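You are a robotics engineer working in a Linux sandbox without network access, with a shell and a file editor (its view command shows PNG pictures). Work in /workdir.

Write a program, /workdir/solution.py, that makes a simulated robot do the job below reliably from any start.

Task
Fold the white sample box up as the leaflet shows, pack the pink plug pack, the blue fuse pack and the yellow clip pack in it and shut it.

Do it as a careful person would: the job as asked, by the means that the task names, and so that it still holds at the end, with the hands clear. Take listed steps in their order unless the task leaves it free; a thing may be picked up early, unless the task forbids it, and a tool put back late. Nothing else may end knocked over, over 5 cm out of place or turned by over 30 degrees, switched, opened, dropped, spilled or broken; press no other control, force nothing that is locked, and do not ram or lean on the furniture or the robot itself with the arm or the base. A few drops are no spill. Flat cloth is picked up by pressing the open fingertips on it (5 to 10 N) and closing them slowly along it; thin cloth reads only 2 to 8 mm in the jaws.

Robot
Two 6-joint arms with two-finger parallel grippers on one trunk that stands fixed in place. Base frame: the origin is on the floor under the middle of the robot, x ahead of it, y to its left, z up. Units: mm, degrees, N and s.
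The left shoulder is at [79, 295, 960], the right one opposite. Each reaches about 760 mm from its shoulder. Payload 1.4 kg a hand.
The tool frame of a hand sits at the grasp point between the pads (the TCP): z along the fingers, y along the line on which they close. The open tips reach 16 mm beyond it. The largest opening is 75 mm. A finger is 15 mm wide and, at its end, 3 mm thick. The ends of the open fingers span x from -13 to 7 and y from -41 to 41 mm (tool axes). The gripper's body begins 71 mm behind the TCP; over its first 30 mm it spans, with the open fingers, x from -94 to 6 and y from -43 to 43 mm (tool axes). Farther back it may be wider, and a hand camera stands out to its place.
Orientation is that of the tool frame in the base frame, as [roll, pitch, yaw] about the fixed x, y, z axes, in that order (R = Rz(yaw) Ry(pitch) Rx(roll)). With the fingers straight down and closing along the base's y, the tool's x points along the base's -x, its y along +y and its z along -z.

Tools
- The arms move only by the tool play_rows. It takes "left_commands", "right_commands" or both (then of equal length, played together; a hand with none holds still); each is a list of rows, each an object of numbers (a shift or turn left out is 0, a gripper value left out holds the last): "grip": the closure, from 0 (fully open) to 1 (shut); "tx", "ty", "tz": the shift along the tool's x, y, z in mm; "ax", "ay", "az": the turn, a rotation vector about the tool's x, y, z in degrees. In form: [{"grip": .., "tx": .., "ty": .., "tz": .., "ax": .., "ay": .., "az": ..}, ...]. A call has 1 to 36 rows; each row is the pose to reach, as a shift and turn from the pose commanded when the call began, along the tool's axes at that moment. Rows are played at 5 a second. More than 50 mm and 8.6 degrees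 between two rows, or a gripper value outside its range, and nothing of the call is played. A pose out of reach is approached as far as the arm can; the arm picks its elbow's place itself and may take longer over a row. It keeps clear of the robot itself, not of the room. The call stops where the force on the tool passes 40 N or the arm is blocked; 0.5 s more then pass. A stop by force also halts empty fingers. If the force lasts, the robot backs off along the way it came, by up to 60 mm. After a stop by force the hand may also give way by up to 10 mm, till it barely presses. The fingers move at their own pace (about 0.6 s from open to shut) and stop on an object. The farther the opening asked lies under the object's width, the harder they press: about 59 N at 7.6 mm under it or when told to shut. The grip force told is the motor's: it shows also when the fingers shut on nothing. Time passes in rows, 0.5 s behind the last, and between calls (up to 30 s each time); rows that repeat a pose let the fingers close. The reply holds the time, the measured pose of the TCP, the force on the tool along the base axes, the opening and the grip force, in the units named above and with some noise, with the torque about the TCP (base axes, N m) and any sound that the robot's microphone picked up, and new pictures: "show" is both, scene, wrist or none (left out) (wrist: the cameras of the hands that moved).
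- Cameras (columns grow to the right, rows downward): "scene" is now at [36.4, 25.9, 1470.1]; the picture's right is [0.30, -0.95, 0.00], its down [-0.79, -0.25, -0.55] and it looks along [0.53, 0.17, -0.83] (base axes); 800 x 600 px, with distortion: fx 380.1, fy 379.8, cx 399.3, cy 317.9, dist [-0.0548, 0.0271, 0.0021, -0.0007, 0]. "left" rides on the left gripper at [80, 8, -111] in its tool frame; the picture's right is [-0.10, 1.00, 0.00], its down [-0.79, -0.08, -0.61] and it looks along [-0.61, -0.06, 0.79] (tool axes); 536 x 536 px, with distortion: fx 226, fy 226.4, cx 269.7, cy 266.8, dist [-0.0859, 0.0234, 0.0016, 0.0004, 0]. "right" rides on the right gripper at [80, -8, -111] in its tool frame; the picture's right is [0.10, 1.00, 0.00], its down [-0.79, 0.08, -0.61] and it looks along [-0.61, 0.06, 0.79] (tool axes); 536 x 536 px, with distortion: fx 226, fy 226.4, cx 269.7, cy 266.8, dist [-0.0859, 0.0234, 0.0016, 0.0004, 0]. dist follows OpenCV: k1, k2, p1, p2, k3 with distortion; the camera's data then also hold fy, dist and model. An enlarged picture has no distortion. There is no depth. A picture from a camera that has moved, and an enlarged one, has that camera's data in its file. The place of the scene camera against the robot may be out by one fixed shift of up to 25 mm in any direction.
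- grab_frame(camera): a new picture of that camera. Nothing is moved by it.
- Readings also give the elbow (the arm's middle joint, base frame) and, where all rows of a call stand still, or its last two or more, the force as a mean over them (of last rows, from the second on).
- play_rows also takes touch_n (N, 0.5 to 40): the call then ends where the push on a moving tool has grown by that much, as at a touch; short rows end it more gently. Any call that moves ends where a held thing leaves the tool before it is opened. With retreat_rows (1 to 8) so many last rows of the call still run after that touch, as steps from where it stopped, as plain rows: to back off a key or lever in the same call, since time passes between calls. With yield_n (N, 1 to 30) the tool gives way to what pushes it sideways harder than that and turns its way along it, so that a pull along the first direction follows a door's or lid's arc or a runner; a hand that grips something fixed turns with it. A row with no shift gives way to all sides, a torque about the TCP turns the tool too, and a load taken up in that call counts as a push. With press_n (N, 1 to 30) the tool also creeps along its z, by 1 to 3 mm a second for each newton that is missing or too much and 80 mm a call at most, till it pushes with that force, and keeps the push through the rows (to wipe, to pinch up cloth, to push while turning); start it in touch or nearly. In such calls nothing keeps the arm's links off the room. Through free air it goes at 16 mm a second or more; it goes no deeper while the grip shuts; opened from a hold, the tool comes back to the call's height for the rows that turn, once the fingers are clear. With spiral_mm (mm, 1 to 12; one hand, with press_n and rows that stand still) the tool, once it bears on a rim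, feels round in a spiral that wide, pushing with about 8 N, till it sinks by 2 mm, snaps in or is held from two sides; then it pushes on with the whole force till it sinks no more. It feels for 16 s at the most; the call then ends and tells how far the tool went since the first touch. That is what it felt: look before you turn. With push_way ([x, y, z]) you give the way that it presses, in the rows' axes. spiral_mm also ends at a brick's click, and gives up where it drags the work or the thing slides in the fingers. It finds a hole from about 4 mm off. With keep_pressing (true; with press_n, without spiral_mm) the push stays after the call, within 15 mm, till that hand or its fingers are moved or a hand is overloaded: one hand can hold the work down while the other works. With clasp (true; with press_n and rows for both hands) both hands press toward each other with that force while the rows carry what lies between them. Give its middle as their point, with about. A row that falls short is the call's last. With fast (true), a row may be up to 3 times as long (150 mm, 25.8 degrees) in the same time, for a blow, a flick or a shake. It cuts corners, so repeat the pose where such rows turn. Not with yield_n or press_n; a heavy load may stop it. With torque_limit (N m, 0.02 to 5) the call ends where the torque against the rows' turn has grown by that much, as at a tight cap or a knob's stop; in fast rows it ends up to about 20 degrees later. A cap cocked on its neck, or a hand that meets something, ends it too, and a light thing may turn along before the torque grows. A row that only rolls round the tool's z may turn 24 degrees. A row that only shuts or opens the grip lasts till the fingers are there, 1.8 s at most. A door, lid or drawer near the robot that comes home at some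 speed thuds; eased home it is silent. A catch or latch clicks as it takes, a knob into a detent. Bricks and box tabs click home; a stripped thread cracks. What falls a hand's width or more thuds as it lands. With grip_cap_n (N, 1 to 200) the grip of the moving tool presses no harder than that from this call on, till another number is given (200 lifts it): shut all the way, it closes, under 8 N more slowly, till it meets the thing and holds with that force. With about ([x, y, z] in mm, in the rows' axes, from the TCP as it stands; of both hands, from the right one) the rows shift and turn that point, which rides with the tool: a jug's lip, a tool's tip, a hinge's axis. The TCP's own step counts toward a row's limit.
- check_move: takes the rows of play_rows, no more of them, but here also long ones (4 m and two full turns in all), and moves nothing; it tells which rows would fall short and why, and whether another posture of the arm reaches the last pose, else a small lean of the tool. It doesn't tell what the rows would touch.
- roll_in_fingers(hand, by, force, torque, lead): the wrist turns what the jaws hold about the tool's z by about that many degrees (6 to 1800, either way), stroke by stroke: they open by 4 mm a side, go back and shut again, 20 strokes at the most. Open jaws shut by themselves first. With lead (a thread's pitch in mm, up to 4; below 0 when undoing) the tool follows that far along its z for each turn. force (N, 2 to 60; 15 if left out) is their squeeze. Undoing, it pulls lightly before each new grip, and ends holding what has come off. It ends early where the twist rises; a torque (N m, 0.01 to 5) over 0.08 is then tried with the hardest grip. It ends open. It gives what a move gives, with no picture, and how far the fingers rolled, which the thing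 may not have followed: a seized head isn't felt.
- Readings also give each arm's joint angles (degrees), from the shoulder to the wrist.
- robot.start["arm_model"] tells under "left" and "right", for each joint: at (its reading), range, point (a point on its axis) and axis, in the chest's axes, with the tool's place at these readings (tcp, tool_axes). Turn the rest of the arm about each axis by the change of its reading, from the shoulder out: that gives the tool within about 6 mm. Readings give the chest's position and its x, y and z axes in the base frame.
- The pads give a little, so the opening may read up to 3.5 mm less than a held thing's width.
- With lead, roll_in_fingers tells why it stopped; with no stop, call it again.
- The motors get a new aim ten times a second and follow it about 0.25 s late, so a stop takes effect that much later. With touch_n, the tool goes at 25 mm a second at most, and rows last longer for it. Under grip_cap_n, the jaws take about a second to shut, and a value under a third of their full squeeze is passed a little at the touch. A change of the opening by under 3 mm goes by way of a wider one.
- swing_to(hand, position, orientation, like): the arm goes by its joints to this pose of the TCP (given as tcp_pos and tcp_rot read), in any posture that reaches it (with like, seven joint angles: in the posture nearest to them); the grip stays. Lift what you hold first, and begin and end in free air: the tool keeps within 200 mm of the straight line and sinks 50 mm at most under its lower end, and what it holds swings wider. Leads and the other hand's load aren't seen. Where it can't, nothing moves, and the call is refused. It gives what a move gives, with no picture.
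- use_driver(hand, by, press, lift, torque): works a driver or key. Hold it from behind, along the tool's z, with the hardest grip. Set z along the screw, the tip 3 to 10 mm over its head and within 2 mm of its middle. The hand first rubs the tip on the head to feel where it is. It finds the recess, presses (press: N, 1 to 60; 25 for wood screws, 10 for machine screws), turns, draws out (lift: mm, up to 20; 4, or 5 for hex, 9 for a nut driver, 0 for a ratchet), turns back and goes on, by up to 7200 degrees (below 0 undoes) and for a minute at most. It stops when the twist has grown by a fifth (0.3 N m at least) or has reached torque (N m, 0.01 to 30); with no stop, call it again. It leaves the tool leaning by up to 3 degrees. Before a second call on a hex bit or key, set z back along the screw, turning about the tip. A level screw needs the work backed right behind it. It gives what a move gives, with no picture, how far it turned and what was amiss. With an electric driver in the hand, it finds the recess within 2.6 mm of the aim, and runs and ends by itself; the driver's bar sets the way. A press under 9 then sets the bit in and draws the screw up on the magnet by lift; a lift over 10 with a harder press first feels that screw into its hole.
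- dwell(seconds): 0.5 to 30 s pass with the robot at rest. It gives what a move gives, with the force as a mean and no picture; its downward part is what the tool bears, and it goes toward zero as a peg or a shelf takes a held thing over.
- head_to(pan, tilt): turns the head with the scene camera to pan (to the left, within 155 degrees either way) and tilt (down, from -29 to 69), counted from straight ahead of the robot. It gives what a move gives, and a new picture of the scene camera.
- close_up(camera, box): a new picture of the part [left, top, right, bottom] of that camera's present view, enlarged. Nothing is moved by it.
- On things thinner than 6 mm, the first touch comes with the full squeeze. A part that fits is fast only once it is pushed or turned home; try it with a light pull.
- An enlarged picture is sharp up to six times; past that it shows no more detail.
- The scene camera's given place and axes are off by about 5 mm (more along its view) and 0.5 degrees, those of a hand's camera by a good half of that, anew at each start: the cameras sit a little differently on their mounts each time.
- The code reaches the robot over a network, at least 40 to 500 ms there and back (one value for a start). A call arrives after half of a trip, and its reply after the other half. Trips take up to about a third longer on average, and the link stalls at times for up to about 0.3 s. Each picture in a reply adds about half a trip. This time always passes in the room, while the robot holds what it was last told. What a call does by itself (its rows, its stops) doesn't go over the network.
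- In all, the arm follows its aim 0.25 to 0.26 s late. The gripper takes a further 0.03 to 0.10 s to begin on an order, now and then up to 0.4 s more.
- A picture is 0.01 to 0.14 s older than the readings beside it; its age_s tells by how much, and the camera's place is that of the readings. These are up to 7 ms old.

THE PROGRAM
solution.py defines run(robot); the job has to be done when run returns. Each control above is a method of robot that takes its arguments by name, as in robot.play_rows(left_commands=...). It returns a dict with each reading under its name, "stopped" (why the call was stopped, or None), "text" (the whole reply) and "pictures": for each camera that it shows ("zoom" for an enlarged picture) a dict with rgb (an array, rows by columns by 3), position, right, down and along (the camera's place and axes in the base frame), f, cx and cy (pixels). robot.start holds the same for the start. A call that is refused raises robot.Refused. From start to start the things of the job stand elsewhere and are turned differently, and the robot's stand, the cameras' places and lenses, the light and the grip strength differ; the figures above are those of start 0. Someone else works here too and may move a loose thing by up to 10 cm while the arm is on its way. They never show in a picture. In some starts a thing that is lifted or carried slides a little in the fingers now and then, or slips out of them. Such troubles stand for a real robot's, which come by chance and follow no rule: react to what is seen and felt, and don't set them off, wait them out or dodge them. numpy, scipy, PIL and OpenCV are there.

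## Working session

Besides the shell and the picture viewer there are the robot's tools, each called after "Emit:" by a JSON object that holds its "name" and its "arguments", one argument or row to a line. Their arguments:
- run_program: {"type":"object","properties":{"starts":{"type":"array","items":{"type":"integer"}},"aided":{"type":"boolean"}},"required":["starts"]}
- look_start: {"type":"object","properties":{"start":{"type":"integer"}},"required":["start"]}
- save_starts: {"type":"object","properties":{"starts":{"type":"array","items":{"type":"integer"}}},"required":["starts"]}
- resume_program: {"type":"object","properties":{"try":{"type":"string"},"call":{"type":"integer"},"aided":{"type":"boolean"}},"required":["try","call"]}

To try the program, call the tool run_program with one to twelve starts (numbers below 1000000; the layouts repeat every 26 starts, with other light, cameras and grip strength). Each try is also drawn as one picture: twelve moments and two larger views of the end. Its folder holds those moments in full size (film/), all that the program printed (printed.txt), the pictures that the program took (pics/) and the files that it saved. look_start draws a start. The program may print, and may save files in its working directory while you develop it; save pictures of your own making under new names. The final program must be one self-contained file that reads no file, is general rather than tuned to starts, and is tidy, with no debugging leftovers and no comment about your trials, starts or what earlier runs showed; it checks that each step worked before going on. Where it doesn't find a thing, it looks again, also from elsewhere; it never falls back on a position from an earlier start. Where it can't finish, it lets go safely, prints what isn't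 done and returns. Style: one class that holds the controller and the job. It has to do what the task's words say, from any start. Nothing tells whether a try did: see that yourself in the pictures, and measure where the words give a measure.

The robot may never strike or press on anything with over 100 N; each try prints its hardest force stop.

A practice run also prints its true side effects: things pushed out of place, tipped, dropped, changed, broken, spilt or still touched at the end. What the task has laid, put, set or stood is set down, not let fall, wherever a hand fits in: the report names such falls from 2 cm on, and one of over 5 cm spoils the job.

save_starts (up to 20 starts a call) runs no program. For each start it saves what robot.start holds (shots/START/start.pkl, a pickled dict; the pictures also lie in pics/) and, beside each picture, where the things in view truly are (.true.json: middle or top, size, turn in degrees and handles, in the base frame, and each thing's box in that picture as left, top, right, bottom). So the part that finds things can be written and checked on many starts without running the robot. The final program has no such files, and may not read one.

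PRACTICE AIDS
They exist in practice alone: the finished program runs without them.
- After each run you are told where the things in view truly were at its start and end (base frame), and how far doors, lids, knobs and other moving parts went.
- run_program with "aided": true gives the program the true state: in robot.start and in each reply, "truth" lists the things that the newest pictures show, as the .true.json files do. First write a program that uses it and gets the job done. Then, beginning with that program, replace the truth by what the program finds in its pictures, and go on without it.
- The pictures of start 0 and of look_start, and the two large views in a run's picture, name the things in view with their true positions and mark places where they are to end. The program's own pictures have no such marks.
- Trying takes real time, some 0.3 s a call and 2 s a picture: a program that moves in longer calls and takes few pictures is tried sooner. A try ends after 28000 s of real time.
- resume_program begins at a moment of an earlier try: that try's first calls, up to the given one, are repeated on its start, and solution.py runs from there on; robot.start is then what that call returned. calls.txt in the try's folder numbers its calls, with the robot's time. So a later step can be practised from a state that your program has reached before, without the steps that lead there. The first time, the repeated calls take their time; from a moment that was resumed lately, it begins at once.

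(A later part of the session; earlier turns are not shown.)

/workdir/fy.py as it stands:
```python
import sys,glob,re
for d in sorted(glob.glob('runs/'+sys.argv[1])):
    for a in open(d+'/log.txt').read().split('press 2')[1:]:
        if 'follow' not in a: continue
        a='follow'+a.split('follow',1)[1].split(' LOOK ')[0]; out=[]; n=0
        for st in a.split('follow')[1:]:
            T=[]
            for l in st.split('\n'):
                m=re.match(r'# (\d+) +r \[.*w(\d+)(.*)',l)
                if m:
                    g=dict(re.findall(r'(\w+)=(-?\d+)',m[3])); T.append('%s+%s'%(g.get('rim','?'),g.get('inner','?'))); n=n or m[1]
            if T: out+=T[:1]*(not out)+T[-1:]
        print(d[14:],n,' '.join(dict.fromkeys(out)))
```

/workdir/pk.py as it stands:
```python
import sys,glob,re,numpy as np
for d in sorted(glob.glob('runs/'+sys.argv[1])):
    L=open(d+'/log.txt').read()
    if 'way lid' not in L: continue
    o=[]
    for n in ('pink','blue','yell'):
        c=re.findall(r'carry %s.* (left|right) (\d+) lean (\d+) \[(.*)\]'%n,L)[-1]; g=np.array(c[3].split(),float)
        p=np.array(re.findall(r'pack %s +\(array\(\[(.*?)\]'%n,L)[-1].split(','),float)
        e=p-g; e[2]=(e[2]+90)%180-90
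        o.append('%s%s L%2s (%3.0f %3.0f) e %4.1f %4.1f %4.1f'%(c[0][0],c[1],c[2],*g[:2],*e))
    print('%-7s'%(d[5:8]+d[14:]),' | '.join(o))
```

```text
truly, parts that move: white sample box left side turns from 90 (shut) to 0 (open) degrees: -0 at the start, -0 to 132.8 on the way, 89.6 at the end; white sample box left front ear turns from 90 (shut) to 0 (open) degrees: -0 at the start, -0 to 143.7 on the way, 89.5 at the end; white sample box left back ear turns from 90 (shut) to 0 (open) degrees: 0 at the start, 0 to 158 on the way, 89.7 at the end; white sample box front wall turns from 90 (shut) to 0 (open) degrees: -0 at the start, -0.1 to 90.7 on the way, 89.4 at the end; white sample box back wall turns from 90 (shut) to 0 (open) degrees: -0 at the start, -0.6 to 90.8 on the way, 87.3 at the end; white sample box wall top turns from 90 (shut) to 0 (open) degrees: -0 at the start, -0 to 96.7 on the way, 81.7 at the end; white sample box left lid wing turns from 90 (shut) to 0 (open) degrees: 0 at the start, 0 to 162.9 on the way, 96.1 at the end; white sample box inner wall turns from 90 (shut) to 0 (open) degrees: 0 at the start, 0 to 109.3 on the way, 97.3 at the end
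Broke an attempt off: the left hand was stopped
The box is folded, packed and shut.

start 116: the program ran to its end; ended at 1594 s after 793 calls; force stops 1, the hardest at 40 N; side effects: none; picture: runs/079_start116/film.png
truly, at the start (base frame, mm): white sample box middle [499.0, 137.0, 751.0], turned 1.0 degrees; pink plug pack middle [416.0, -23.0, 759.0], turned -77.0 degrees; white sample box inside top [499.0, 139.0, 753.0], turned 1.0 degrees; blue fuse pack middle [489.0, -88.0, 759.0], turned 92.0 degrees; yellow clip pack middle [420.0, -135.0, 759.0], turned 91.0 degrees; white sample box left side middle [406.0, 136.0, 751.0], turned to -0.0 degrees (shut 90.0, open 0.0); white sample box left back ear middle [405.0, 218.0, 751.0], turned to 0.0 degrees (shut 90.0, open 0.0); white sample box left front ear middle [407.0, 51.0, 751.0], turned to -0.0 degrees (shut 90.0, open 0.0); blue trial plug middle [455.0, -215.0, 794.0], turned -90.0 degrees; white sample box left lid wing middle [414.0, 300.0, 751.0], turned to 0.0 degrees (shut 90.0, open 0.0); red trial plug middle [455.0, -280.0, 794.0], turned -90.0 degrees; white sample box back wall middle [498.0, 221.0, 751.0], turned to -0.0 degrees (shut 90.0, open 0.0); white sample box front wall middle [500.0, 54.0, 751.0], turned to -0.0 degrees (shut 90.0, open 0.0); white sample box wall top middle [501.0, 29.0, 751.0], turned to -0.0 degrees (shut 90.0, open 0.0); white sample box inner wall middle [501.0, 5.0, 751.0], turned to 0.0 degrees (shut 90.0, open 0.0); white sample box lid middle [497.0, 299.0, 751.0], turned to -0.0 degrees (shut 90.0, open 0.0)
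truly, at the end (base frame, mm): white sample box middle [452.0, 121.0, 751.0], turned 21.0 degrees; white sample box inside top [451.0, 122.0, 753.0], turned 21.0 degrees; orange pilot light middle [440.0, -440.0, 789.0], turned -90.0 degrees; red trial plug middle [455.0, -280.0, 794.0], turned -90.0 degrees; white sample box back wall middle [429.0, 179.0, 773.0], turned to 87.0 degrees (shut 90.0, open 0.0); white sample box left back ear middle [386.0, 158.0, 773.0], turned to 89.4 degrees (shut 90.0, open 0.0); white sample box lid middle [449.0, 127.0, 795.0], turned to 92.0 degrees (shut 90.0, open 0.0); blue trial plug middle [455.0, -215.0, 794.0], turned -90.0 degrees; pin fit test work board middle [510.0, -440.0, 765.0], turned -90.0 degrees; white sample box left lid wing middle [388.0, 101.0, 780.0], turned to 92.3 degrees (shut 90.0, open 0.0); white sample box left side middle [384.0, 95.0, 773.0], turned to 88.9 degrees (shut 90.0, open 0.0); pin fit tester middle [558.0, -440.0, 780.0], turned -90.0 degrees; white sample box right side middle [519.0, 146.0, 773.0], turned to 88.9 degrees (shut 90.0, open 0.0); white sample box wall top middle [473.0, 66.0, 795.0], turned to 82.1 degrees (shut 90.0, open 0.0); white sample box lid flap middle [470.0, 74.0, 779.0], turned to 87.2 degrees (shut 90.0, open 0.0); white twin adaptor middle [557.0, -250.0, 786.0], turned -90.0 degrees
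truly, parts that move: white sample box left side turns from 90 (shut) to 0 (open) degrees: -0 at the start, -0 to 131 on the way, 88.9 at the end; white sample box left back ear turns from 90 (shut) to 0 (open) degrees: 0 at the start, 0 to 162.3 on the way, 89.4 at the end; white sample box left front ear turns from 90 (shut) to 0 (open) degrees: -0 at the start, -0 to 147 on the way, 89.5 at the end; white sample box left lid wing turns from 90 (shut) to 0 (open) degrees: 0 at the start, 0 to 156.8 on the way, 92.3 at the end; white sample box back wall turns from 90 (shut) to 0 (open) degrees: -0 at the start, -0.4 to 90.8 on the way, 87 at the end; white sample box front wall turns from 90 (shut) to 0 (open) degrees: -0 at the start, -0.1 to 90.6 on the way, 89.4 at the end; white sample box wall top turns from 90 (shut) to 0 (open) degrees: -0 at the start, -0 to 98.8 on the way, 82.1 at the end; white sample box inner wall turns from 90 (shut) to 0 (open) degrees: 0 at the start, -1.4 to 109.4 on the way, 96.9 at the end
Broke an attempt off: the left hand was stopped
Broke an attempt off: the left hand was stopped
Broke an attempt off: the left hand was stopped
Broke an attempt off: the yellow clip pack is not where it was
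The box is folded, packed and shut.

start 130: the program ran to its end; ended at 1409 s after 736 calls; force stops 0; side effects: none; picture: runs/079_start130/film.png
truly, at the start (base frame, mm): white sample box middle [509.0, 208.0, 751.0], turned -24.0 degrees; pink plug pack middle [416.0, -76.0, 759.0], turned 49.0 degrees; white sample box inside top [510.0, 209.0, 753.0], turned -24.0 degrees; blue fuse pack middle [567.0, -78.0, 759.0], turned 167.0 degrees; yellow clip pack middle [564.0, -9.0, 759.0], turned -68.0 degrees; blue trial plug middle [455.0, -165.0, 794.0], turned -90.0 degrees; red trial plug middle [455.0, -230.0, 794.0], turned -90.0 degrees; white sample box left front ear middle [389.0, 168.0, 751.0], turned to -0.0 degrees (shut 90.0, open 0.0); white sample box left side middle [424.0, 246.0, 751.0], turned to -0.0 degrees (shut 90.0, open 0.0); white sample box wall top middle [465.0, 109.0, 751.0], turned to -0.0 degrees (shut 90.0, open 0.0); white sample box inner wall middle [455.0, 86.0, 751.0], turned to 0.0 degrees (shut 90.0, open 0.0); white sample box front wall middle [475.0, 132.0, 751.0], turned to -0.0 degrees (shut 90.0, open 0.0); white twin adaptor middle [557.0, -200.0, 786.0], turned -90.0 degrees; white sample box left back ear middle [458.0, 321.0, 751.0], turned to 0.0 degrees (shut 90.0, open 0.0); orange pilot light middle [440.0, -390.0, 789.0], turned -90.0 degrees; white sample box back wall middle [543.0, 283.0, 751.0], turned to -0.0 degrees (shut 90.0, open 0.0)
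truly, at the end (base frame, mm): white sample box middle [394.0, 151.0, 751.0], turned -12.0 degrees; white sample box inside top [394.0, 152.0, 753.0], turned -12.0 degrees; white sample box left back ear middle [359.0, 218.0, 773.0], turned to 89.3 degrees (shut 90.0, open 0.0); orange pilot light middle [440.0, -390.0, 789.0], turned -90.0 degrees; white sample box back wall middle [406.0, 212.0, 773.0], turned to 87.0 degrees (shut 90.0, open 0.0); white sample box left lid wing middle [329.0, 168.0, 779.0], turned to 91.6 degrees (shut 90.0, open 0.0); white sample box lid middle [395.0, 158.0, 795.0], turned to 92.7 degrees (shut 90.0, open 0.0); white sample box left side middle [323.0, 165.0, 773.0], turned to 89.1 degrees (shut 90.0, open 0.0); red trial plug middle [455.0, -230.0, 794.0], turned -90.0 degrees; pin fit test work board middle [510.0, -390.0, 765.0], turned -90.0 degrees; white sample box wall top middle [382.0, 93.0, 795.0], turned to 87.1 degrees (shut 90.0, open 0.0); white sample box left front ear middle [338.0, 102.0, 773.0], turned to 89.5 degrees (shut 90.0, open 0.0); white sample box right side middle [464.0, 136.0, 773.0], turned to 89.1 degrees (shut 90.0, open 0.0); white sample box lid flap middle [384.0, 101.0, 778.0], turned to 86.7 degrees (shut 90.0, open 0.0); white sample box inner wall middle [383.0, 97.0, 774.0], turned to 91.9 degrees (shut 90.0, open 0.0); white sample box front wall middle [381.0, 90.0, 773.0], turned to 89.3 degrees (shut 90.0, open 0.0)
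truly, parts that move: white sample box left front ear turns from 90 (shut) to 0 (open) degrees: -0 at the start, -0 to 141.2 on the way, 89.5 at the end; white sample box left side turns from 90 (shut) to 0 (open) degrees: -0 at the start, -0 to 133 on the way, 89.1 at the end; white sample box wall top turns from 90 (shut) to 0 (open) degrees: -0 at the start, -0 to 98.5 on the way, 87.1 at the end; white sample box inner wall turns from 90 (shut) to 0 (open) degrees: 0 at the start, 0 to 101.4 on the way, 91.9 at the end; white sample box front wall turns from 90 (shut) to 0 (open) degrees: -0 at the start, -0 to 90.7 on the way, 89.3 at the end; white sample box left back ear turns from 90 (shut) to 0 (open) degrees: 0 at the start, 0 to 156.1 on the way, 89.3 at the end; white sample box back wall turns from 90 (shut) to 0 (open) degrees: -0 at the start, -0.3 to 90.7 on the way, 87 at the end; white sample box left lid wing turns from 90 (shut) to 0 (open) degrees: 0 at the start, 0 to 156.1 on the way, 91.6 at the end
The box is folded, packed and shut.

start 131: the program ran to its end; ended at 1614 s after 799 calls; force stops 0; side effects: none; picture: runs/079_start131/film.png
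truly, at the start (base frame, mm): white sample box middle [523.0, 92.0, 751.0], turned 6.0 degrees; pink plug pack middle [409.0, -108.0, 759.0], turned -138.0 degrees; white sample box inside top [523.0, 93.0, 753.0], turned 6.0 degrees; blue fuse pack middle [497.0, -134.0, 759.0], turned -69.0 degrees; yellow clip pack middle [582.0, -147.0, 759.0], turned -74.0 degrees; blue trial plug middle [455.0, -265.0, 794.0], turned -90.0 degrees; white sample box left side middle [430.0, 82.0, 751.0], turned to 0.0 degrees (shut 90.0, open 0.0); red trial plug middle [455.0, -330.0, 794.0], turned -90.0 degrees; white sample box left back ear middle [422.0, 164.0, 751.0], turned to 0.0 degrees (shut 90.0, open 0.0); white sample box left front ear middle [439.0, -3.0, 751.0], turned to -0.0 degrees (shut 90.0, open 0.0); white sample box left lid wing middle [423.0, 246.0, 752.0], turned to 0.0 degrees (shut 90.0, open 0.0); white twin adaptor middle [557.0, -300.0, 786.0], turned -90.0 degrees; white sample box back wall middle [514.0, 174.0, 751.0], turned to 0.0 degrees (shut 90.0, open 0.0); white sample box front wall middle [532.0, 9.0, 751.0], turned to 0.0 degrees (shut 90.0, open 0.0); white sample box wall top middle [534.0, -16.0, 751.0], turned to -0.0 degrees (shut 90.0, open 0.0); white sample box lid middle [506.0, 252.0, 752.0], turned to 0.0 degrees (shut 90.0, open 0.0)
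truly, at the end (base frame, mm): white sample box middle [464.0, 102.0, 751.0], turned 12.0 degrees; white sample box inside top [463.0, 103.0, 753.0], turned 12.0 degrees; orange pilot light middle [440.0, -490.0, 789.0], turned -90.0 degrees; red trial plug middle [455.0, -330.0, 794.0], turned -90.0 degrees; blue trial plug middle [455.0, -265.0, 794.0], turned -90.0 degrees; white sample box left back ear middle [405.0, 149.0, 773.0], turned to 89.3 degrees (shut 90.0, open 0.0); white sample box back wall middle [451.0, 163.0, 773.0], turned to 86.9 degrees (shut 90.0, open 0.0); pin fit test work board middle [510.0, -490.0, 765.0], turned -90.0 degrees; white sample box lid middle [462.0, 109.0, 796.0], turned to 91.7 degrees (shut 90.0, open 0.0); white sample box left lid wing middle [398.0, 92.0, 780.0], turned to 93.3 degrees (shut 90.0, open 0.0); white sample box left side middle [393.0, 87.0, 773.0], turned to 88.9 degrees (shut 90.0, open 0.0); pin fit tester middle [558.0, -490.0, 780.0], turned -90.0 degrees; white twin adaptor middle [557.0, -300.0, 786.0], turned -90.0 degrees; white sample box right side middle [534.0, 116.0, 773.0], turned to 88.9 degrees (shut 90.0, open 0.0); white sample box lid flap middle [474.0, 52.0, 780.0], turned to 87.4 degrees (shut 90.0, open 0.0); white sample box wall top middle [476.0, 44.0, 795.0], turned to 86.3 degrees (shut 90.0, open 0.0)
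truly, parts that move: white sample box left side turns from 90 (shut) to 0 (open) degrees: 0 at the start, 0 to 134.2 on the way, 88.9 at the end; white sample box left back ear turns from 90 (shut) to 0 (open) degrees: 0 at the start, -0.2 to 161 on the way, 89.3 at the end; white sample box left front ear turns from 90 (shut) to 0 (open) degrees: -0 at the start, -0.2 to 146.1 on the way, 89.5 at the end; white sample box left lid wing turns from 90 (shut) to 0 (open) degrees: 0 at the start, 0 to 159.2 on the way, 93.3 at the end; white sample box back wall turns from 90 (shut) to 0 (open) degrees: 0 at the start, -0.4 to 90.7 on the way, 86.9 at the end; white sample box front wall turns from 90 (shut) to 0 (open) degrees: 0 at the start, -0.1 to 90.6 on the way, 89.3 at the end; white sample box wall top turns from 90 (shut) to 0 (open) degrees: -0 at the start, -0 to 98.9 on the way, 86.3 at the end; white sample box lid turns from 90 (shut) to 0 (open) degrees: 0 at the start, -0.2 to 91.8 on the way, 91.7 at the end
Broke an attempt off: the left hand was stopped
Broke an attempt off: the left hand was stopped
The box is folded, packed and shut.

start 132: the program ran to its end; ended at 1660 s after 801 calls; force stops 0; side effects: none; picture: runs/079_start132/film.png
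truly, at the start (base frame, mm): white sample box middle [438.0, 37.0, 751.0], turned 9.0 degrees; pink plug pack middle [345.0, -156.0, 759.0], turned 70.0 degrees; white sample box inside top [438.0, 38.0, 753.0], turned 9.0 degrees; blue fuse pack middle [428.0, -179.0, 759.0], turned -174.0 degrees; yellow clip pack middle [502.0, -196.0, 759.0], turned -112.0 degrees; white sample box left side middle [346.0, 22.0, 751.0], turned to 0.0 degrees (shut 90.0, open 0.0); white sample box left back ear middle [333.0, 103.0, 751.0], turned to 0.0 degrees (shut 90.0, open 0.0); white sample box left front ear middle [360.0, -63.0, 751.0], turned to -0.0 degrees (shut 90.0, open 0.0); blue trial plug middle [405.0, -315.0, 794.0], turned -90.0 degrees; white sample box left lid wing middle [330.0, 185.0, 751.0], turned to 0.0 degrees (shut 90.0, open 0.0); white sample box back wall middle [425.0, 119.0, 751.0], turned to -0.0 degrees (shut 90.0, open 0.0); red trial plug middle [405.0, -380.0, 794.0], turned -90.0 degrees; white sample box lid middle [412.0, 196.0, 751.0], turned to -0.0 degrees (shut 90.0, open 0.0); white sample box front wall middle [452.0, -46.0, 751.0], turned to -0.0 degrees (shut 90.0, open 0.0); white sample box wall top middle [456.0, -70.0, 751.0], turned to -0.0 degrees (shut 90.0, open 0.0); white sample box inner wall middle [460.0, -94.0, 751.0], turned to 0.0 degrees (shut 90.0, open 0.0)
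truly, at the end (base frame, mm): white sample box middle [426.0, 33.0, 751.0], turned 12.0 degrees; white sample box inside top [425.0, 35.0, 753.0], turned 12.0 degrees; red trial plug middle [405.0, -380.0, 794.0], turned -90.0 degrees; orange pilot light middle [390.0, -540.0, 789.0], turned -90.0 degrees; blue trial plug middle [405.0, -315.0, 794.0], turned -90.0 degrees; pin fit test work board middle [460.0, -540.0, 765.0], turned -90.0 degrees; white twin adaptor middle [507.0, -350.0, 786.0], turned -90.0 degrees; pin fit tester middle [508.0, -540.0, 780.0], turned -90.0 degrees; white sample box back wall middle [413.0, 94.0, 773.0], turned to 87.0 degrees (shut 90.0, open 0.0); white sample box left back ear middle [367.0, 81.0, 773.0], turned to 89.3 degrees (shut 90.0, open 0.0); white sample box lid middle [424.0, 40.0, 795.0], turned to 92.1 degrees (shut 90.0, open 0.0); white sample box left lid wing middle [360.0, 24.0, 780.0], turned to 92.7 degrees (shut 90.0, open 0.0)
truly, parts that move: white sample box left side turns from 90 (shut) to 0 (open) degrees: 0 at the start, 0 to 132.6 on the way, 89 at the end; white sample box left back ear turns from 90 (shut) to 0 (open) degrees: 0 at the start, -0.1 to 155 on the way, 89.3 at the end; white sample box left front ear turns from 90 (shut) to 0 (open) degrees: -0 at the start, -0.2 to 147.2 on the way, 89.5 at the end; white sample box left lid wing turns from 90 (shut) to 0 (open) degrees: 0 at the start, 0 to 157.1 on the way, 92.7 at the end; white sample box back wall turns from 90 (shut) to 0 (open) degrees: -0 at the start, -0.3 to 90.7 on the way, 87 at the end; white sample box lid turns from 90 (shut) to 0 (open) degrees: -0 at the start, -0.2 to 92.1 on the way, 92.1 at the end; white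 sample box front wall turns from 90 (shut) to 0 (open) degrees: -0 at the start, -0.1 to 90.7 on the way, 89.3 at the end; white sample box wall top turns from 90 (shut) to 0 (open) degrees: -0 at the start, -0 to 98 on the way, 88.4 at the end
Broke an attempt off: the right hand was stopped
The box is folded, packed and shut.

start 133: the program ran to its end; ended at 1305 s after 769 calls; force stops 0; side effects: none; picture: runs/079_start133/film.png
truly, at the start (base frame, mm): white sample box middle [494.0, 110.0, 751.0], turned 20.0 degrees; pink plug pack middle [465.0, -152.0, 759.0], turned -113.0 degrees; white sample box inside top [493.0, 112.0, 753.0], turned 20.0 degrees; blue fuse pack middle [382.0, -93.0, 759.0], turned -161.0 degrees; yellow clip pack middle [562.0, -111.0, 759.0], turned -81.0 degrees; white sample box left back ear middle [378.0, 156.0, 751.0], turned to 0.0 degrees (shut 90.0, open 0.0); white sample box left side middle [406.0, 79.0, 751.0], turned to 0.0 degrees (shut 90.0, open 0.0); white sample box left lid wing middle [360.0, 236.0, 751.0], turned to 0.0 degrees (shut 90.0, open 0.0); blue trial plug middle [455.0, -265.0, 794.0], turned -90.0 degrees; white sample box back wall middle [465.0, 189.0, 751.0], turned to -0.0 degrees (shut 90.0, open 0.0); white sample box lid middle [439.0, 262.0, 751.0], turned to -0.0 degrees (shut 90.0, open 0.0); white sample box left front ear middle [436.0, -2.0, 751.0], turned to -0.0 degrees (shut 90.0, open 0.0); red trial plug middle [455.0, -330.0, 794.0], turned -90.0 degrees; white sample box lid flap middle [414.0, 331.0, 751.0], turned to 0.0 degrees (shut 90.0, open 0.0); white sample box front wall middle [522.0, 32.0, 751.0], turned to -0.0 degrees (shut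 90.0, open 0.0); white sample box wall top middle [531.0, 9.0, 751.0], turned to -0.0 degrees (shut 90.0, open 0.0)
truly, at the end (base frame, mm): white sample box middle [465.0, 120.0, 751.0], turned 23.0 degrees; white sample box inside top [464.0, 121.0, 753.0], turned 23.0 degrees; orange pilot light middle [440.0, -490.0, 789.0], turned -90.0 degrees; red trial plug middle [455.0, -330.0, 794.0], turned -90.0 degrees; white sample box back wall middle [441.0, 177.0, 773.0], turned to 87.2 degrees (shut 90.0, open 0.0); white sample box left back ear middle [399.0, 155.0, 773.0], turned to 89.5 degrees (shut 90.0, open 0.0); blue trial plug middle [455.0, -265.0, 794.0], turned -90.0 degrees; white sample box lid middle [462.0, 126.0, 792.0], turned to 95.0 degrees (shut 90.0, open 0.0); pin fit test work board middle [510.0, -490.0, 765.0], turned -90.0 degrees; white sample box left lid wing middle [403.0, 99.0, 776.0], turned to 94.6 degrees (shut 90.0, open 0.0); white sample box left side middle [399.0, 92.0, 773.0], turned to 89.5 degrees (shut 90.0, open 0.0); white sample box right side middle [531.0, 147.0, 773.0], turned to 89.5 degrees (shut 90.0, open 0.0); pin fit tester middle [558.0, -490.0, 780.0], turned -90.0 degrees; white twin adaptor middle [557.0, -300.0, 786.0], turned -90.0 degrees; white sample box wall top middle [488.0, 66.0, 795.0], turned to 85.8 degrees (shut 90.0, open 0.0); white sample box inner wall middle [486.0, 69.0, 774.0], turned to 93.3 degrees (shut 90.0, open 0.0)
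truly, parts that move: white sample box left back ear turns from 90 (shut) to 0 (open) degrees: 0 at the start, -3.9 to 152.6 on the way, 89.5 at the end; white sample box left side turns from 90 (shut) to 0 (open) degrees: 0 at the start, 0 to 136.3 on the way, 89.5 at the end; white sample box left lid wing turns from 90 (shut) to 0 (open) degrees: 0 at the start, 0 to 160.8 on the way, 94.6 at the end; white sample box back wall turns from 90 (shut) to 0 (open) degrees: -0 at the start, -0.4 to 90.6 on the way, 87.2 at the end; white sample box lid turns from 90 (shut) to 0 (open) degrees: -0 at the start, -0.1 to 95 on the way, 95 at the end; white sample box left front ear turns from 90 (shut) to 0 (open) degrees: -0 at the start, -3.9 to 151.8 on the way, 89.5 at the end; white sample box lid flap turns from 90 (shut) to 0 (open) degrees: 0 at the start, 0 to 108.6 on the way, 84.5 at the end; white sample box front wall turns from 90 (shut) to 0 (open) degrees: -0 at the start, -0.1 to 90.9 on the way, 89.3 at the end
Broke an attempt off: the right hand was stopped
The box is folded, packed and shut.

start 134: the program ran to its end; ended at 1474 s after 803 calls; force stops 1, the hardest at 40 N; side effects: none; picture: runs/079_start134/film.png
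truly, at the start (base frame, mm): white sample box middle [448.0, 196.0, 751.0], turned 16.0 degrees; pink plug pack middle [422.0, -119.0, 759.0], turned -90.0 degrees; white sample box inside top [447.0, 197.0, 753.0], turned 16.0 degrees; blue fuse pack middle [515.0, -10.0, 759.0], turned -71.0 degrees; yellow clip pack middle [415.0, -15.0, 759.0], turned -84.0 degrees; white sample box left side middle [358.0, 170.0, 751.0], turned to -0.0 degrees (shut 90.0, open 0.0); white sample box left front ear middle [381.0, 88.0, 751.0], turned to -0.0 degrees (shut 90.0, open 0.0); white sample box left back ear middle [336.0, 250.0, 751.0], turned to 0.0 degrees (shut 90.0, open 0.0); white sample box front wall middle [470.0, 115.0, 751.0], turned to -0.0 degrees (shut 90.0, open 0.0); white sample box wall top middle [477.0, 91.0, 751.0], turned to -0.0 degrees (shut 90.0, open 0.0); white sample box back wall middle [425.0, 276.0, 751.0], turned to -0.0 degrees (shut 90.0, open 0.0); blue trial plug middle [405.0, -215.0, 794.0], turned -90.0 degrees; white sample box left lid wing middle [323.0, 331.0, 751.0], turned to 0.0 degrees (shut 90.0, open 0.0); white sample box inner wall middle [484.0, 68.0, 751.0], turned to 0.0 degrees (shut 90.0, open 0.0); white sample box lid middle [404.0, 351.0, 751.0], turned to -0.0 degrees (shut 90.0, open 0.0); red trial plug middle [405.0, -280.0, 794.0], turned -90.0 degrees
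truly, at the end (base frame, mm): white sample box middle [422.0, 179.0, 751.0], turned 23.0 degrees; orange pilot light middle [390.0, -440.0, 789.0], turned -90.0 degrees; white sample box back wall middle [398.0, 236.0, 773.0], turned to 87.0 degrees (shut 90.0, open 0.0); white sample box left back ear middle [356.0, 214.0, 773.0], turned to 89.4 degrees (shut 90.0, open 0.0); red trial plug middle [405.0, -280.0, 794.0], turned -90.0 degrees; white sample box lid middle [420.0, 185.0, 795.0], turned to 92.3 degrees (shut 90.0, open 0.0); white sample box left lid wing middle [361.0, 157.0, 779.0], turned to 97.4 degrees (shut 90.0, open 0.0); pin fit test work board middle [460.0, -440.0, 765.0], turned -90.0 degrees; white sample box left side middle [356.0, 151.0, 773.0], turned to 89.0 degrees (shut 90.0, open 0.0); white sample box right side middle [489.0, 207.0, 773.0], turned to 89.0 degrees (shut 90.0, open 0.0); blue trial plug middle [405.0, -215.0, 794.0], turned -90.0 degrees; pin fit tester middle [508.0, -440.0, 780.0], turned -90.0 degrees; white sample box wall top middle [445.0, 125.0, 795.0], turned to 81.0 degrees (shut 90.0, open 0.0); white sample box lid flap middle [442.0, 132.0, 779.0], turned to 87.0 degrees (shut 90.0, open 0.0); white sample box inner wall middle [444.0, 128.0, 774.0], turned to 98.0 degrees (shut 90.0, open 0.0); white sample box left front ear middle [404.0, 107.0, 773.0], turned to 89.5 degrees (shut 90.0, open 0.0)
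truly, parts that move: white sample box left side turns from 90 (shut) to 0 (open) degrees: -0 at the start, -0 to 134.7 on the way, 89 at the end; white sample box left front ear turns from 90 (shut) to 0 (open) degrees: -0 at the start, -1 to 147 on the way, 89.5 at the end; white sample box left back ear turns from 90 (shut) to 0 (open) degrees: 0 at the start, -1 to 157 on the way, 89.4 at the end; white sample box front wall turns from 90 (shut) to 0 (open) degrees: -0 at the start, -0.1 to 90.7 on the way, 89.4 at the end; white sample box wall top turns from 90 (shut) to 0 (open) degrees: -0 at the start, -0 to 96.9 on the way, 81 at the end; white sample box back wall turns from 90 (shut) to 0 (open) degrees: -0 at the start, -0.4 to 90.7 on the way, 87 at the end; white sample box left lid wing turns from 90 (shut) to 0 (open) degrees: 0 at the start, 0 to 163.8 on the way, 97.4 at the end; white sample box inner wall turns from 90 (shut) to 0 (open) degrees: 0 at the start, 0 to 107.3 on the way, 98 at the end
Broke an attempt off: the left hand was stopped
Broke an attempt off: the left hand was stopped
Broke an attempt off: the left hand was stopped
The box is folded, packed and shut.

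start 136: the program ran to its end; ended at 1612 s after 778 calls; force stops 2, the hardest at 43 N; side effects: none; picture: runs/079_start136/film.png
truly, at the start (base frame, mm): white sample box middle [481.0, 126.0, 751.0], turned -21.0 degrees; pink plug pack middle [459.0, -168.0, 759.0], turned -96.0 degrees; white sample box inside top [482.0, 128.0, 753.0], turned -21.0 degrees; blue fuse pack middle [565.0, -115.0, 759.0], turned -118.0 degrees; yellow clip pack middle [398.0, -67.0, 759.0], turned 91.0 degrees; white sample box left front ear middle [364.0, 80.0, 751.0], turned to -0.0 degrees (shut 90.0, open 0.0); white sample box left side middle [394.0, 160.0, 751.0], turned to -0.0 degrees (shut 90.0, open 0.0); white sample box left back ear middle [424.0, 237.0, 751.0], turned to 0.0 degrees (shut 90.0, open 0.0); white sample box front wall middle [451.0, 48.0, 751.0], turned to -0.0 degrees (shut 90.0, open 0.0); white sample box wall top middle [443.0, 25.0, 751.0], turned to -0.0 degrees (shut 90.0, open 0.0); blue trial plug middle [455.0, -265.0, 794.0], turned -90.0 degrees; white sample box inner wall middle [434.0, 2.0, 751.0], turned to 0.0 degrees (shut 90.0, open 0.0); white sample box back wall middle [511.0, 204.0, 751.0], turned to -0.0 degrees (shut 90.0, open 0.0); red trial plug middle [455.0, -330.0, 794.0], turned -90.0 degrees; white sample box left lid wing middle [463.0, 309.0, 751.0], turned to 0.0 degrees (shut 90.0, open 0.0); white sample box right front ear middle [538.0, 13.0, 751.0], turned to -0.0 degrees (shut 90.0, open 0.0)
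truly, at the end (base frame, mm): white sample box middle [465.0, 100.0, 751.0], turned 16.0 degrees; white sample box inside top [464.0, 101.0, 753.0], turned 16.0 degrees; orange pilot light middle [440.0, -490.0, 789.0], turned -90.0 degrees; red trial plug middle [455.0, -330.0, 794.0], turned -90.0 degrees; blue trial plug middle [455.0, -265.0, 794.0], turned -90.0 degrees; white sample box left back ear middle [403.0, 143.0, 773.0], turned to 89.3 degrees (shut 90.0, open 0.0); white sample box back wall middle [448.0, 160.0, 773.0], turned to 87.0 degrees (shut 90.0, open 0.0); pin fit test work board middle [510.0, -490.0, 765.0], turned -90.0 degrees; white sample box lid middle [463.0, 107.0, 796.0], turned to 91.8 degrees (shut 90.0, open 0.0); white sample box left lid wing middle [400.0, 86.0, 780.0], turned to 93.7 degrees (shut 90.0, open 0.0); white sample box left side middle [396.0, 80.0, 773.0], turned to 88.9 degrees (shut 90.0, open 0.0); pin fit tester middle [558.0, -490.0, 780.0], turned -90.0 degrees; white twin adaptor middle [557.0, -300.0, 786.0], turned -90.0 degrees; white sample box right side middle [534.0, 119.0, 773.0], turned to 88.9 degrees (shut 90.0, open 0.0); white sample box wall top middle [481.0, 43.0, 795.0], turned to 85.5 degrees (shut 90.0, open 0.0); white sample box lid flap middle [478.0, 51.0, 780.0], turned to 87.4 degrees (shut 90.0, open 0.0)
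truly, parts that move: white sample box left front ear turns from 90 (shut) to 0 (open) degrees: -0 at the start, -0 to 147.3 on the way, 89.5 at the end; white sample box left side turns from 90 (shut) to 0 (open) degrees: -0 at the start, -0 to 129.6 on the way, 88.9 at the end; white sample box left back ear turns from 90 (shut) to 0 (open) degrees: 0 at the start, 0 to 158.1 on the way, 89.3 at the end; white sample box front wall turns from 90 (shut) to 0 (open) degrees: -0 at the start, -0 to 90.7 on the way, 89.3 at the end; white sample box wall top turns from 90 (shut) to 0 (open) degrees: -0 at the start, -0 to 98.9 on the way, 85.5 at the end; white sample box inner wall turns from 90 (shut) to 0 (open) degrees: 0 at the start, 0 to 100.5 on the way, 93.6 at the end; white sample box back wall turns from 90 (shut) to 0 (open) degrees: -0 at the start, -0.2 to 90.7 on the way, 87 at the end; white sample box left lid wing turns from 90 (shut) to 0 (open) degrees: 0 at the start, 0 to 159.3 on the way, 93.7 at the end
Broke an attempt off: the left hand was stopped
Broke an attempt off: the left hand was stopped
The box is folded, packed and shut.

start 139: the program ran to its end; ended at 2063 s after 1073 calls; force stops 0; side effects: none; picture: runs/079_start139/film.png
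truly, at the start (base frame, mm): white sample box middle [549.0, 150.0, 751.0], turned 26.0 degrees; pink plug pack middle [502.0, -50.0, 759.0], turned -83.0 degrees; white sample box inside top [548.0, 151.0, 753.0], turned 26.0 degrees; blue fuse pack middle [547.0, -133.0, 759.0], turned -83.0 degrees; yellow clip pack middle [610.0, -67.0, 759.0], turned -86.0 degrees; white sample box left back ear middle [429.0, 184.0, 751.0], turned to 0.0 degrees (shut 90.0, open 0.0); white sample box left lid wing middle [403.0, 261.0, 751.0], turned to 0.0 degrees (shut 90.0, open 0.0); white sample box left side middle [465.0, 109.0, 751.0], turned to -0.0 degrees (shut 90.0, open 0.0); blue trial plug middle [505.0, -215.0, 794.0], turned -90.0 degrees; white sample box back wall middle [513.0, 225.0, 751.0], turned to -0.0 degrees (shut 90.0, open 0.0); white sample box lid middle [478.0, 295.0, 751.0], turned to -0.0 degrees (shut 90.0, open 0.0); red trial plug middle [505.0, -280.0, 794.0], turned -90.0 degrees; white sample box lid flap middle [446.0, 361.0, 751.0], turned to 0.0 degrees (shut 90.0, open 0.0); white sample box left front ear middle [502.0, 33.0, 751.0], turned to -0.0 degrees (shut 90.0, open 0.0); white sample box right lid wing middle [552.0, 333.0, 751.0], turned to 0.0 degrees (shut 90.0, open 0.0); white sample box front wall middle [585.0, 75.0, 751.0], turned to -0.0 degrees (shut 90.0, open 0.0)
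truly, at the end (base frame, mm): white sample box middle [487.0, 106.0, 751.0], turned 7.0 degrees; pink plug pack middle [457.0, 127.0, 762.0], turned 6.0 degrees; blue fuse pack middle [460.0, 80.0, 762.0], turned 7.0 degrees; orange pilot light middle [490.0, -440.0, 789.0], turned -90.0 degrees; white sample box left back ear middle [433.0, 158.0, 773.0], turned to 89.3 degrees (shut 90.0, open 0.0); white sample box back wall middle [480.0, 168.0, 773.0], turned to 86.9 degrees (shut 90.0, open 0.0); red trial plug middle [505.0, -280.0, 794.0], turned -90.0 degrees; white sample box left lid wing middle [432.0, 104.0, 786.0], turned to 138.0 degrees (shut 90.0, open 0.0); white sample box lid middle [486.0, 113.0, 797.0], turned to 90.7 degrees (shut 90.0, open 0.0); white sample box left side middle [416.0, 97.0, 773.0], turned to 88.9 degrees (shut 90.0, open 0.0); blue trial plug middle [505.0, -215.0, 794.0], turned -90.0 degrees; pin fit test work board middle [560.0, -440.0, 765.0], turned -90.0 degrees; white sample box right side middle [559.0, 115.0, 773.0], turned to 88.9 degrees (shut 90.0, open 0.0); pin fit tester middle [608.0, -440.0, 780.0], turned -90.0 degrees; white sample box lid flap middle [493.0, 56.0, 782.0], turned to 87.4 degrees (shut 90.0, open 0.0); white sample box left front ear middle [450.0, 43.0, 773.0], turned to 89.5 degrees (shut 90.0, open 0.0)
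truly, parts that move: white sample box left back ear turns from 90 (shut) to 0 (open) degrees: 0 at the start, 0 to 158.2 on the way, 89.3 at the end; white sample box left lid wing turns from 90 (shut) to 0 (open) degrees: 0 at the start, 0 to 162.5 on the way, 138 at the end; white sample box left side turns from 90 (shut) to 0 (open) degrees: -0 at the start, -0 to 130.9 on the way, 88.9 at the end; white sample box back wall turns from 90 (shut) to 0 (open) degrees: -0 at the start, -0.3 to 90.7 on the way, 86.9 at the end; white sample box lid turns from 90 (shut) to 0 (open) degrees: -0 at the start, -0.3 to 90.7 on the way, 90.7 at the end; white sample box lid flap turns from 90 (shut) to 0 (open) degrees: 0 at the start, 0 to 103.7 on the way, 87.4 at the end; white sample box left front ear turns from 90 (shut) to 0 (open) degrees: -0 at the start, -0 to 148 on the way, 89.5 at the end; white sample box right lid wing turns from 90 (shut) to 0 (open) degrees: 0 at the start, 0 to 159.7 on the way, 94.4 at the end
Broke an attempt off: the right hand was stopped
Broke an attempt off: something was in the right hand's way
Broke an attempt off: something was in the right hand's way
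The box is folded, packed and shut.

start 141: the program ran to its end; ended at 1461 s after 861 calls; force stops 1, the hardest at 40 N; side effects: none; picture: runs/079_start141/film.png
truly, at the start (base frame, mm): white sample box middle [404.0, 164.0, 751.0], turned 11.0 degrees; pink plug pack middle [315.0, -56.0, 759.0], turned -41.0 degrees; white sample box inside top [404.0, 166.0, 753.0], turned 11.0 degrees; blue fuse pack middle [354.0, -150.0, 759.0], turned 176.0 degrees; yellow clip pack middle [400.0, -82.0, 759.0], turned -77.0 degrees; white sample box back wall middle [388.0, 246.0, 751.0], turned to -0.0 degrees (shut 90.0, open 0.0); blue trial plug middle [355.0, -215.0, 794.0], turned -90.0 degrees; white sample box left side middle [312.0, 146.0, 751.0], turned to -0.0 degrees (shut 90.0, open 0.0); white sample box left back ear middle [297.0, 227.0, 751.0], turned to 0.0 degrees (shut 90.0, open 0.0); white sample box front wall middle [420.0, 82.0, 751.0], turned to -0.0 degrees (shut 90.0, open 0.0); white sample box right side middle [495.0, 182.0, 751.0], turned to -0.0 degrees (shut 90.0, open 0.0); white sample box right back ear middle [479.0, 263.0, 751.0], turned to 0.0 degrees (shut 90.0, open 0.0); white sample box lid middle [373.0, 322.0, 751.0], turned to -0.0 degrees (shut 90.0, open 0.0); white sample box left front ear middle [329.0, 62.0, 751.0], turned to -0.0 degrees (shut 90.0, open 0.0); white sample box left lid wing middle [291.0, 309.0, 751.0], turned to 0.0 degrees (shut 90.0, open 0.0); white sample box wall top middle [425.0, 58.0, 751.0], turned to -0.0 degrees (shut 90.0, open 0.0)
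truly, at the end (base frame, mm): white sample box middle [379.0, 162.0, 751.0], turned 18.0 degrees; white sample box inside top [379.0, 163.0, 753.0], turned 18.0 degrees; orange pilot light middle [340.0, -440.0, 789.0], turned -90.0 degrees; red trial plug middle [355.0, -280.0, 794.0], turned -90.0 degrees; white sample box back wall middle [360.0, 221.0, 773.0], turned to 87.0 degrees (shut 90.0, open 0.0); pin fit test work board middle [410.0, -440.0, 765.0], turned -90.0 degrees; white sample box left back ear middle [316.0, 203.0, 773.0], turned to 89.4 degrees (shut 90.0, open 0.0); pin fit tester middle [458.0, -440.0, 780.0], turned -90.0 degrees; white sample box lid middle [377.0, 168.0, 795.0], turned to 92.1 degrees (shut 90.0, open 0.0); blue trial plug middle [355.0, -215.0, 794.0], turned -90.0 degrees; white sample box left lid wing middle [315.0, 145.0, 780.0], turned to 93.9 degrees (shut 90.0, open 0.0); white sample box right side middle [448.0, 184.0, 773.0], turned to 89.0 degrees (shut 90.0, open 0.0); white sample box left side middle [311.0, 140.0, 773.0], turned to 89.0 degrees (shut 90.0, open 0.0); white twin adaptor middle [457.0, -250.0, 786.0], turned -90.0 degrees; white sample box wall top middle [397.0, 106.0, 795.0], turned to 81.9 degrees (shut 90.0, open 0.0); white sample box lid flap middle [395.0, 114.0, 779.0], turned to 87.1 degrees (shut 90.0, open 0.0)
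truly, parts that move: white sample box back wall turns from 90 (shut) to 0 (open) degrees: -0 at the start, -0.6 to 90.7 on the way, 87 at the end; white sample box left side turns from 90 (shut) to 0 (open) degrees: -0 at the start, -0 to 133.8 on the way, 89 at the end; white sample box left back ear turns from 90 (shut) to 0 (open) degrees: 0 at the start, -0.1 to 156.9 on the way, 89.4 at the end; white sample box front wall turns from 90 (shut) to 0 (open) degrees: -0 at the start, -0.1 to 90.7 on the way, 89.4 at the end; white sample box right side turns from 90 (shut) to 0 (open) degrees: -0 at the start, -0 to 131.8 on the way, 89 at the end; white sample box right back ear turns from 90 (shut) to 0 (open) degrees: 0 at the start, -0.1 to 160.6 on the way, 89.4 at the end; white sample box lid turns from 90 (shut) to 0 (open) degrees: -0 at the start, -0.2 to 92.1 on the way, 92.1 at the end; white sample box left front ear turns from 90 (shut) to 0 (open) degrees: -0 at the start, -0.1 to 143.2 on the way, 89.5 at the end
Broke an attempt off: the left hand was stopped
Broke an attempt off: the left hand was stopped
The box is folded, packed and shut.
```

```bash
cd /workdir; python3 fy.py '079_*' | cut -c1-150; grep 'ASTRAY\|MISREAD' runs/079_*/log.txt | grep -v 'hand was stopped' | sed 's/runs.079_start//; s/.log.txt//'; grep -c 'follow right \[.*\]' runs/079_*/log.txt >/dev/null; for d in runs/079_*; do echo -n "${d#*start}: "; awk '/tuck play/{f=1; printf "%s ", $4} f&&/ off /{sub(/.*off/,""); printf "%s ", $0} /LOOK/{f=0}' $d/log.txt; echo; done; python3 pk.py '079_*'
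```

```text
107 271 12+2 20+4 21+5 19+3 19+2 20+2 40+2
107 348 20+2 62+8 97+5
107 403 56+2 95+10 98+60 86+75 86+78 58+51
107 490 58+51 68+63 82+82 77+102 81+100 80+98 81+98
109 274 4+24 5+25 9+31 11+35 14+39 17+44 24+47 52+46 69+46 70+47 96+59 77+102 81+100 81+98
116 334 17+1 18+1 26+3 31+4 36+6 43+8 64+8 70+9 91+10 98+12 96+59 70+108 81+100 81+98
130 290 2+16 4+17 6+20 10+24 11+26 15+30 20+31 38+31 67+30 71+36 93+36 98+32 97+60 81+98 89+92 88+91
131 342 15+2 16+2 24+4 28+6 34+8 46+10 68+10 71+11 85+12 99+13 98+11 96+61 78+101 84+97 83+96 86+93
132 371 4+12 5+13 10+17 11+18 13+20 18+25 30+26 44+26 69+26 78+28 84+25 96+58 78+101 85+95 85+94 91+88
133 302 6+11 7+11 14+17 15+18 18+21 24+23 50+23 68+22 71+24 99+25 95+56 78+101 81+99 81+98 86+92
134 300 2+22 3+22 7+28 8+30 10+33 14+41 18+45 31+45 68+45 70+45 96+61 78+101 81+100 80+98
136 337 6+12 10+14 13+17 16+20 24+23 36+23 69+23 93+23 98+25 96+58 81+98 84+96 84+95 85+94
139 329 13+2 15+2 20+3 17+2 18+2 19+2 20+2 31+2
139 403 14+2 67+9 82+5
139 463 48+2 73+14 98+57 91+68 90+70 58+45
139 549 58+45 69+60 85+79 77+102 83+98 82+97
141 321 6+22 8+22 10+24 12+28 14+30 19+36 24+39 44+39 70+39 71+42 96+59 70+108 70+110 50+59
141 415 50+59 68+78 76+90 74+104 83+98 82+97
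83 266 6+12 11+15 15+19 18+22 26+24 46+24 70+25 73+26 79+18 61+13
83 344 53+13 74+20 97+60 75+89 72+100 76+102
107:# 328   ASTRAY Astray something was in the right hand's way
107:# 383   ASTRAY Astray something was in the right hand's way
116:# 574   ASTRAY Astray the yellow clip pack is not where it was
139:# 384   ASTRAY Astray something was in the right hand's way
139:# 444   ASTRAY Astray something was in the right hand's way
83:# 312   ASTRAY Astray the front wall's end would not turn over
107: 1.9  [-2.3  1.5  1.1]  [-0.1 -1.1 -3. ]  [ 0.  -0.1 -0.2] 
109: 0.7  [0.2 0.6 0.2]  [-0.1 -1.1  0.6]  [-0.1  0.1 -0.3] 
116: 1.9  [-2.1  1.8 -0.3]  [ 3.1 -0.4 -1.2]  [ 1.  -1.3 -1.6] 
130: -1.1  [-0.9  1.2  2. ]  [  1.4  -0.4 -31.6]  [-0.2  0.3 -0.2] 
131: 0.5  [ 0.6 -0.3 -0.1]  [ 2.7  1.5 -3.4]  [ 1.  -1.8  0. ] 
132: 2.4  [-0.1  1.9  2.2]  [ 0.2 -0.1  1.5]  [-0.4 -0.2 -0.3] 
133: 1.4  [ 0.2 -1.7 -1.8]  [-0.9 -1.4 -3.4]  [-0.9 -1.5  0.6] 
134: 2.2  [-0.5  1.1  1.3]  [ 0.8 -0.4  0.4]  [-1.1  0.6  0.8] 
136: 1.1  [0.1 1.5 1.8]  [ 0.8 -0.8  2.1]  [ 1.1  0.5 -1.8] 
139: 1.2  [-1.2  1.5  2.1]  [-0.1  1.   3.9]  [ 0.3 -0.3 -0.7] 
141: 1.8  [-1.3  1.5  0.2]  [1.3 2.3 0.4]  [-0.9 -0.2  0.7] 
83: 0.5  [-1.5 -1.3  1. ]  [ 2.3 -0.3 -1. ]  [-1.8 -0.9  0.9] 
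079107  r36 L25 (-25  23) e  2.3 -1.5 -0.2 | l50 L25 (-26 -23) e -1.4  1.7  2.2 | r55 L42 ( 36   3) e  1.6 -2.1 -1.5
079109  l36 L 7 (-25  23) e -3.0  0.2 -0.4 | l50 L25 (-26 -23) e -2.0 -2.0 -0.4 | l55 L36 ( 36   3) e -0.1 -0.2  0.0
079116  l36 L 7 (-25  23) e  1.4 -0.7  0.0 | l50 L36 (-26 -23) e  1.1 -2.9  1.2 | l40 L24 ( 36   3) e -1.5 -4.4 -0.4
079130  l36 L 7 ( 25 -23) e  1.4 -0.9 -0.8 | l30 L42 ( 26  23) e -0.6 -1.1  0.3 | l40 L31 (-36  -3) e  2.3 -2.1  0.9
079131  l36 L14 ( 25  23) e  1.9 -0.6  0.0 | l50 L25 ( 26 -23) e -1.4 -0.3 -2.5 | r55 L24 (-36   3) e -3.1 -2.4 -0.1
079132  r36 L 9 (-25  23) e  0.4 -2.3 -0.3 | r50 L 9 (-26 -23) e -3.5 -5.3  1.8 | r55 L24 ( 36   3) e -1.9 -0.6 -0.2
079133  r36 L25 (-25  23) e -0.9  0.4 -0.9 | l50 L25 (-26 -23) e -1.6  1.5 -3.5 | r55 L42 ( 36   3) e  2.2  0.4  0.3
079134  l36 L31 (-25  23) e  1.4 -0.3  1.2 | l50 L30 (-26 -23) e -1.8  0.5  0.2 | l40 L 0 ( 36   3) e -2.0  0.4  1.4
079136  l36 L37 (-25  23) e  2.2 -0.2 -3.7 | l50 L25 (-26 -23) e -0.9 -2.1  0.5 | l55 L12 ( 36   3) e -1.4 -1.6 -2.0
079139  l36 L19 (-25  23) e  0.9 -0.5  0.5 | l50 L18 (-26 -23) e -1.8  0.5  1.1 | l40 L 6 ( 36   3) e -2.2 -2.4  1.0
079141  l36 L 9 (-25  23) e  2.4 -0.1  0.0 | l30 L25 (-26 -23) e -0.4 -0.3  0.9 | l55 L24 ( 36   3) e  2.3 -0.2 -0.4
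07983   l36 L 0 (-25  23) e  0.9 -1.1  0.0 | l50 L36 (-26 -23) e  0.7 -2.5  4.1 | l40 L31 ( 36   3) e -1.7 -3.6 -2.2
```

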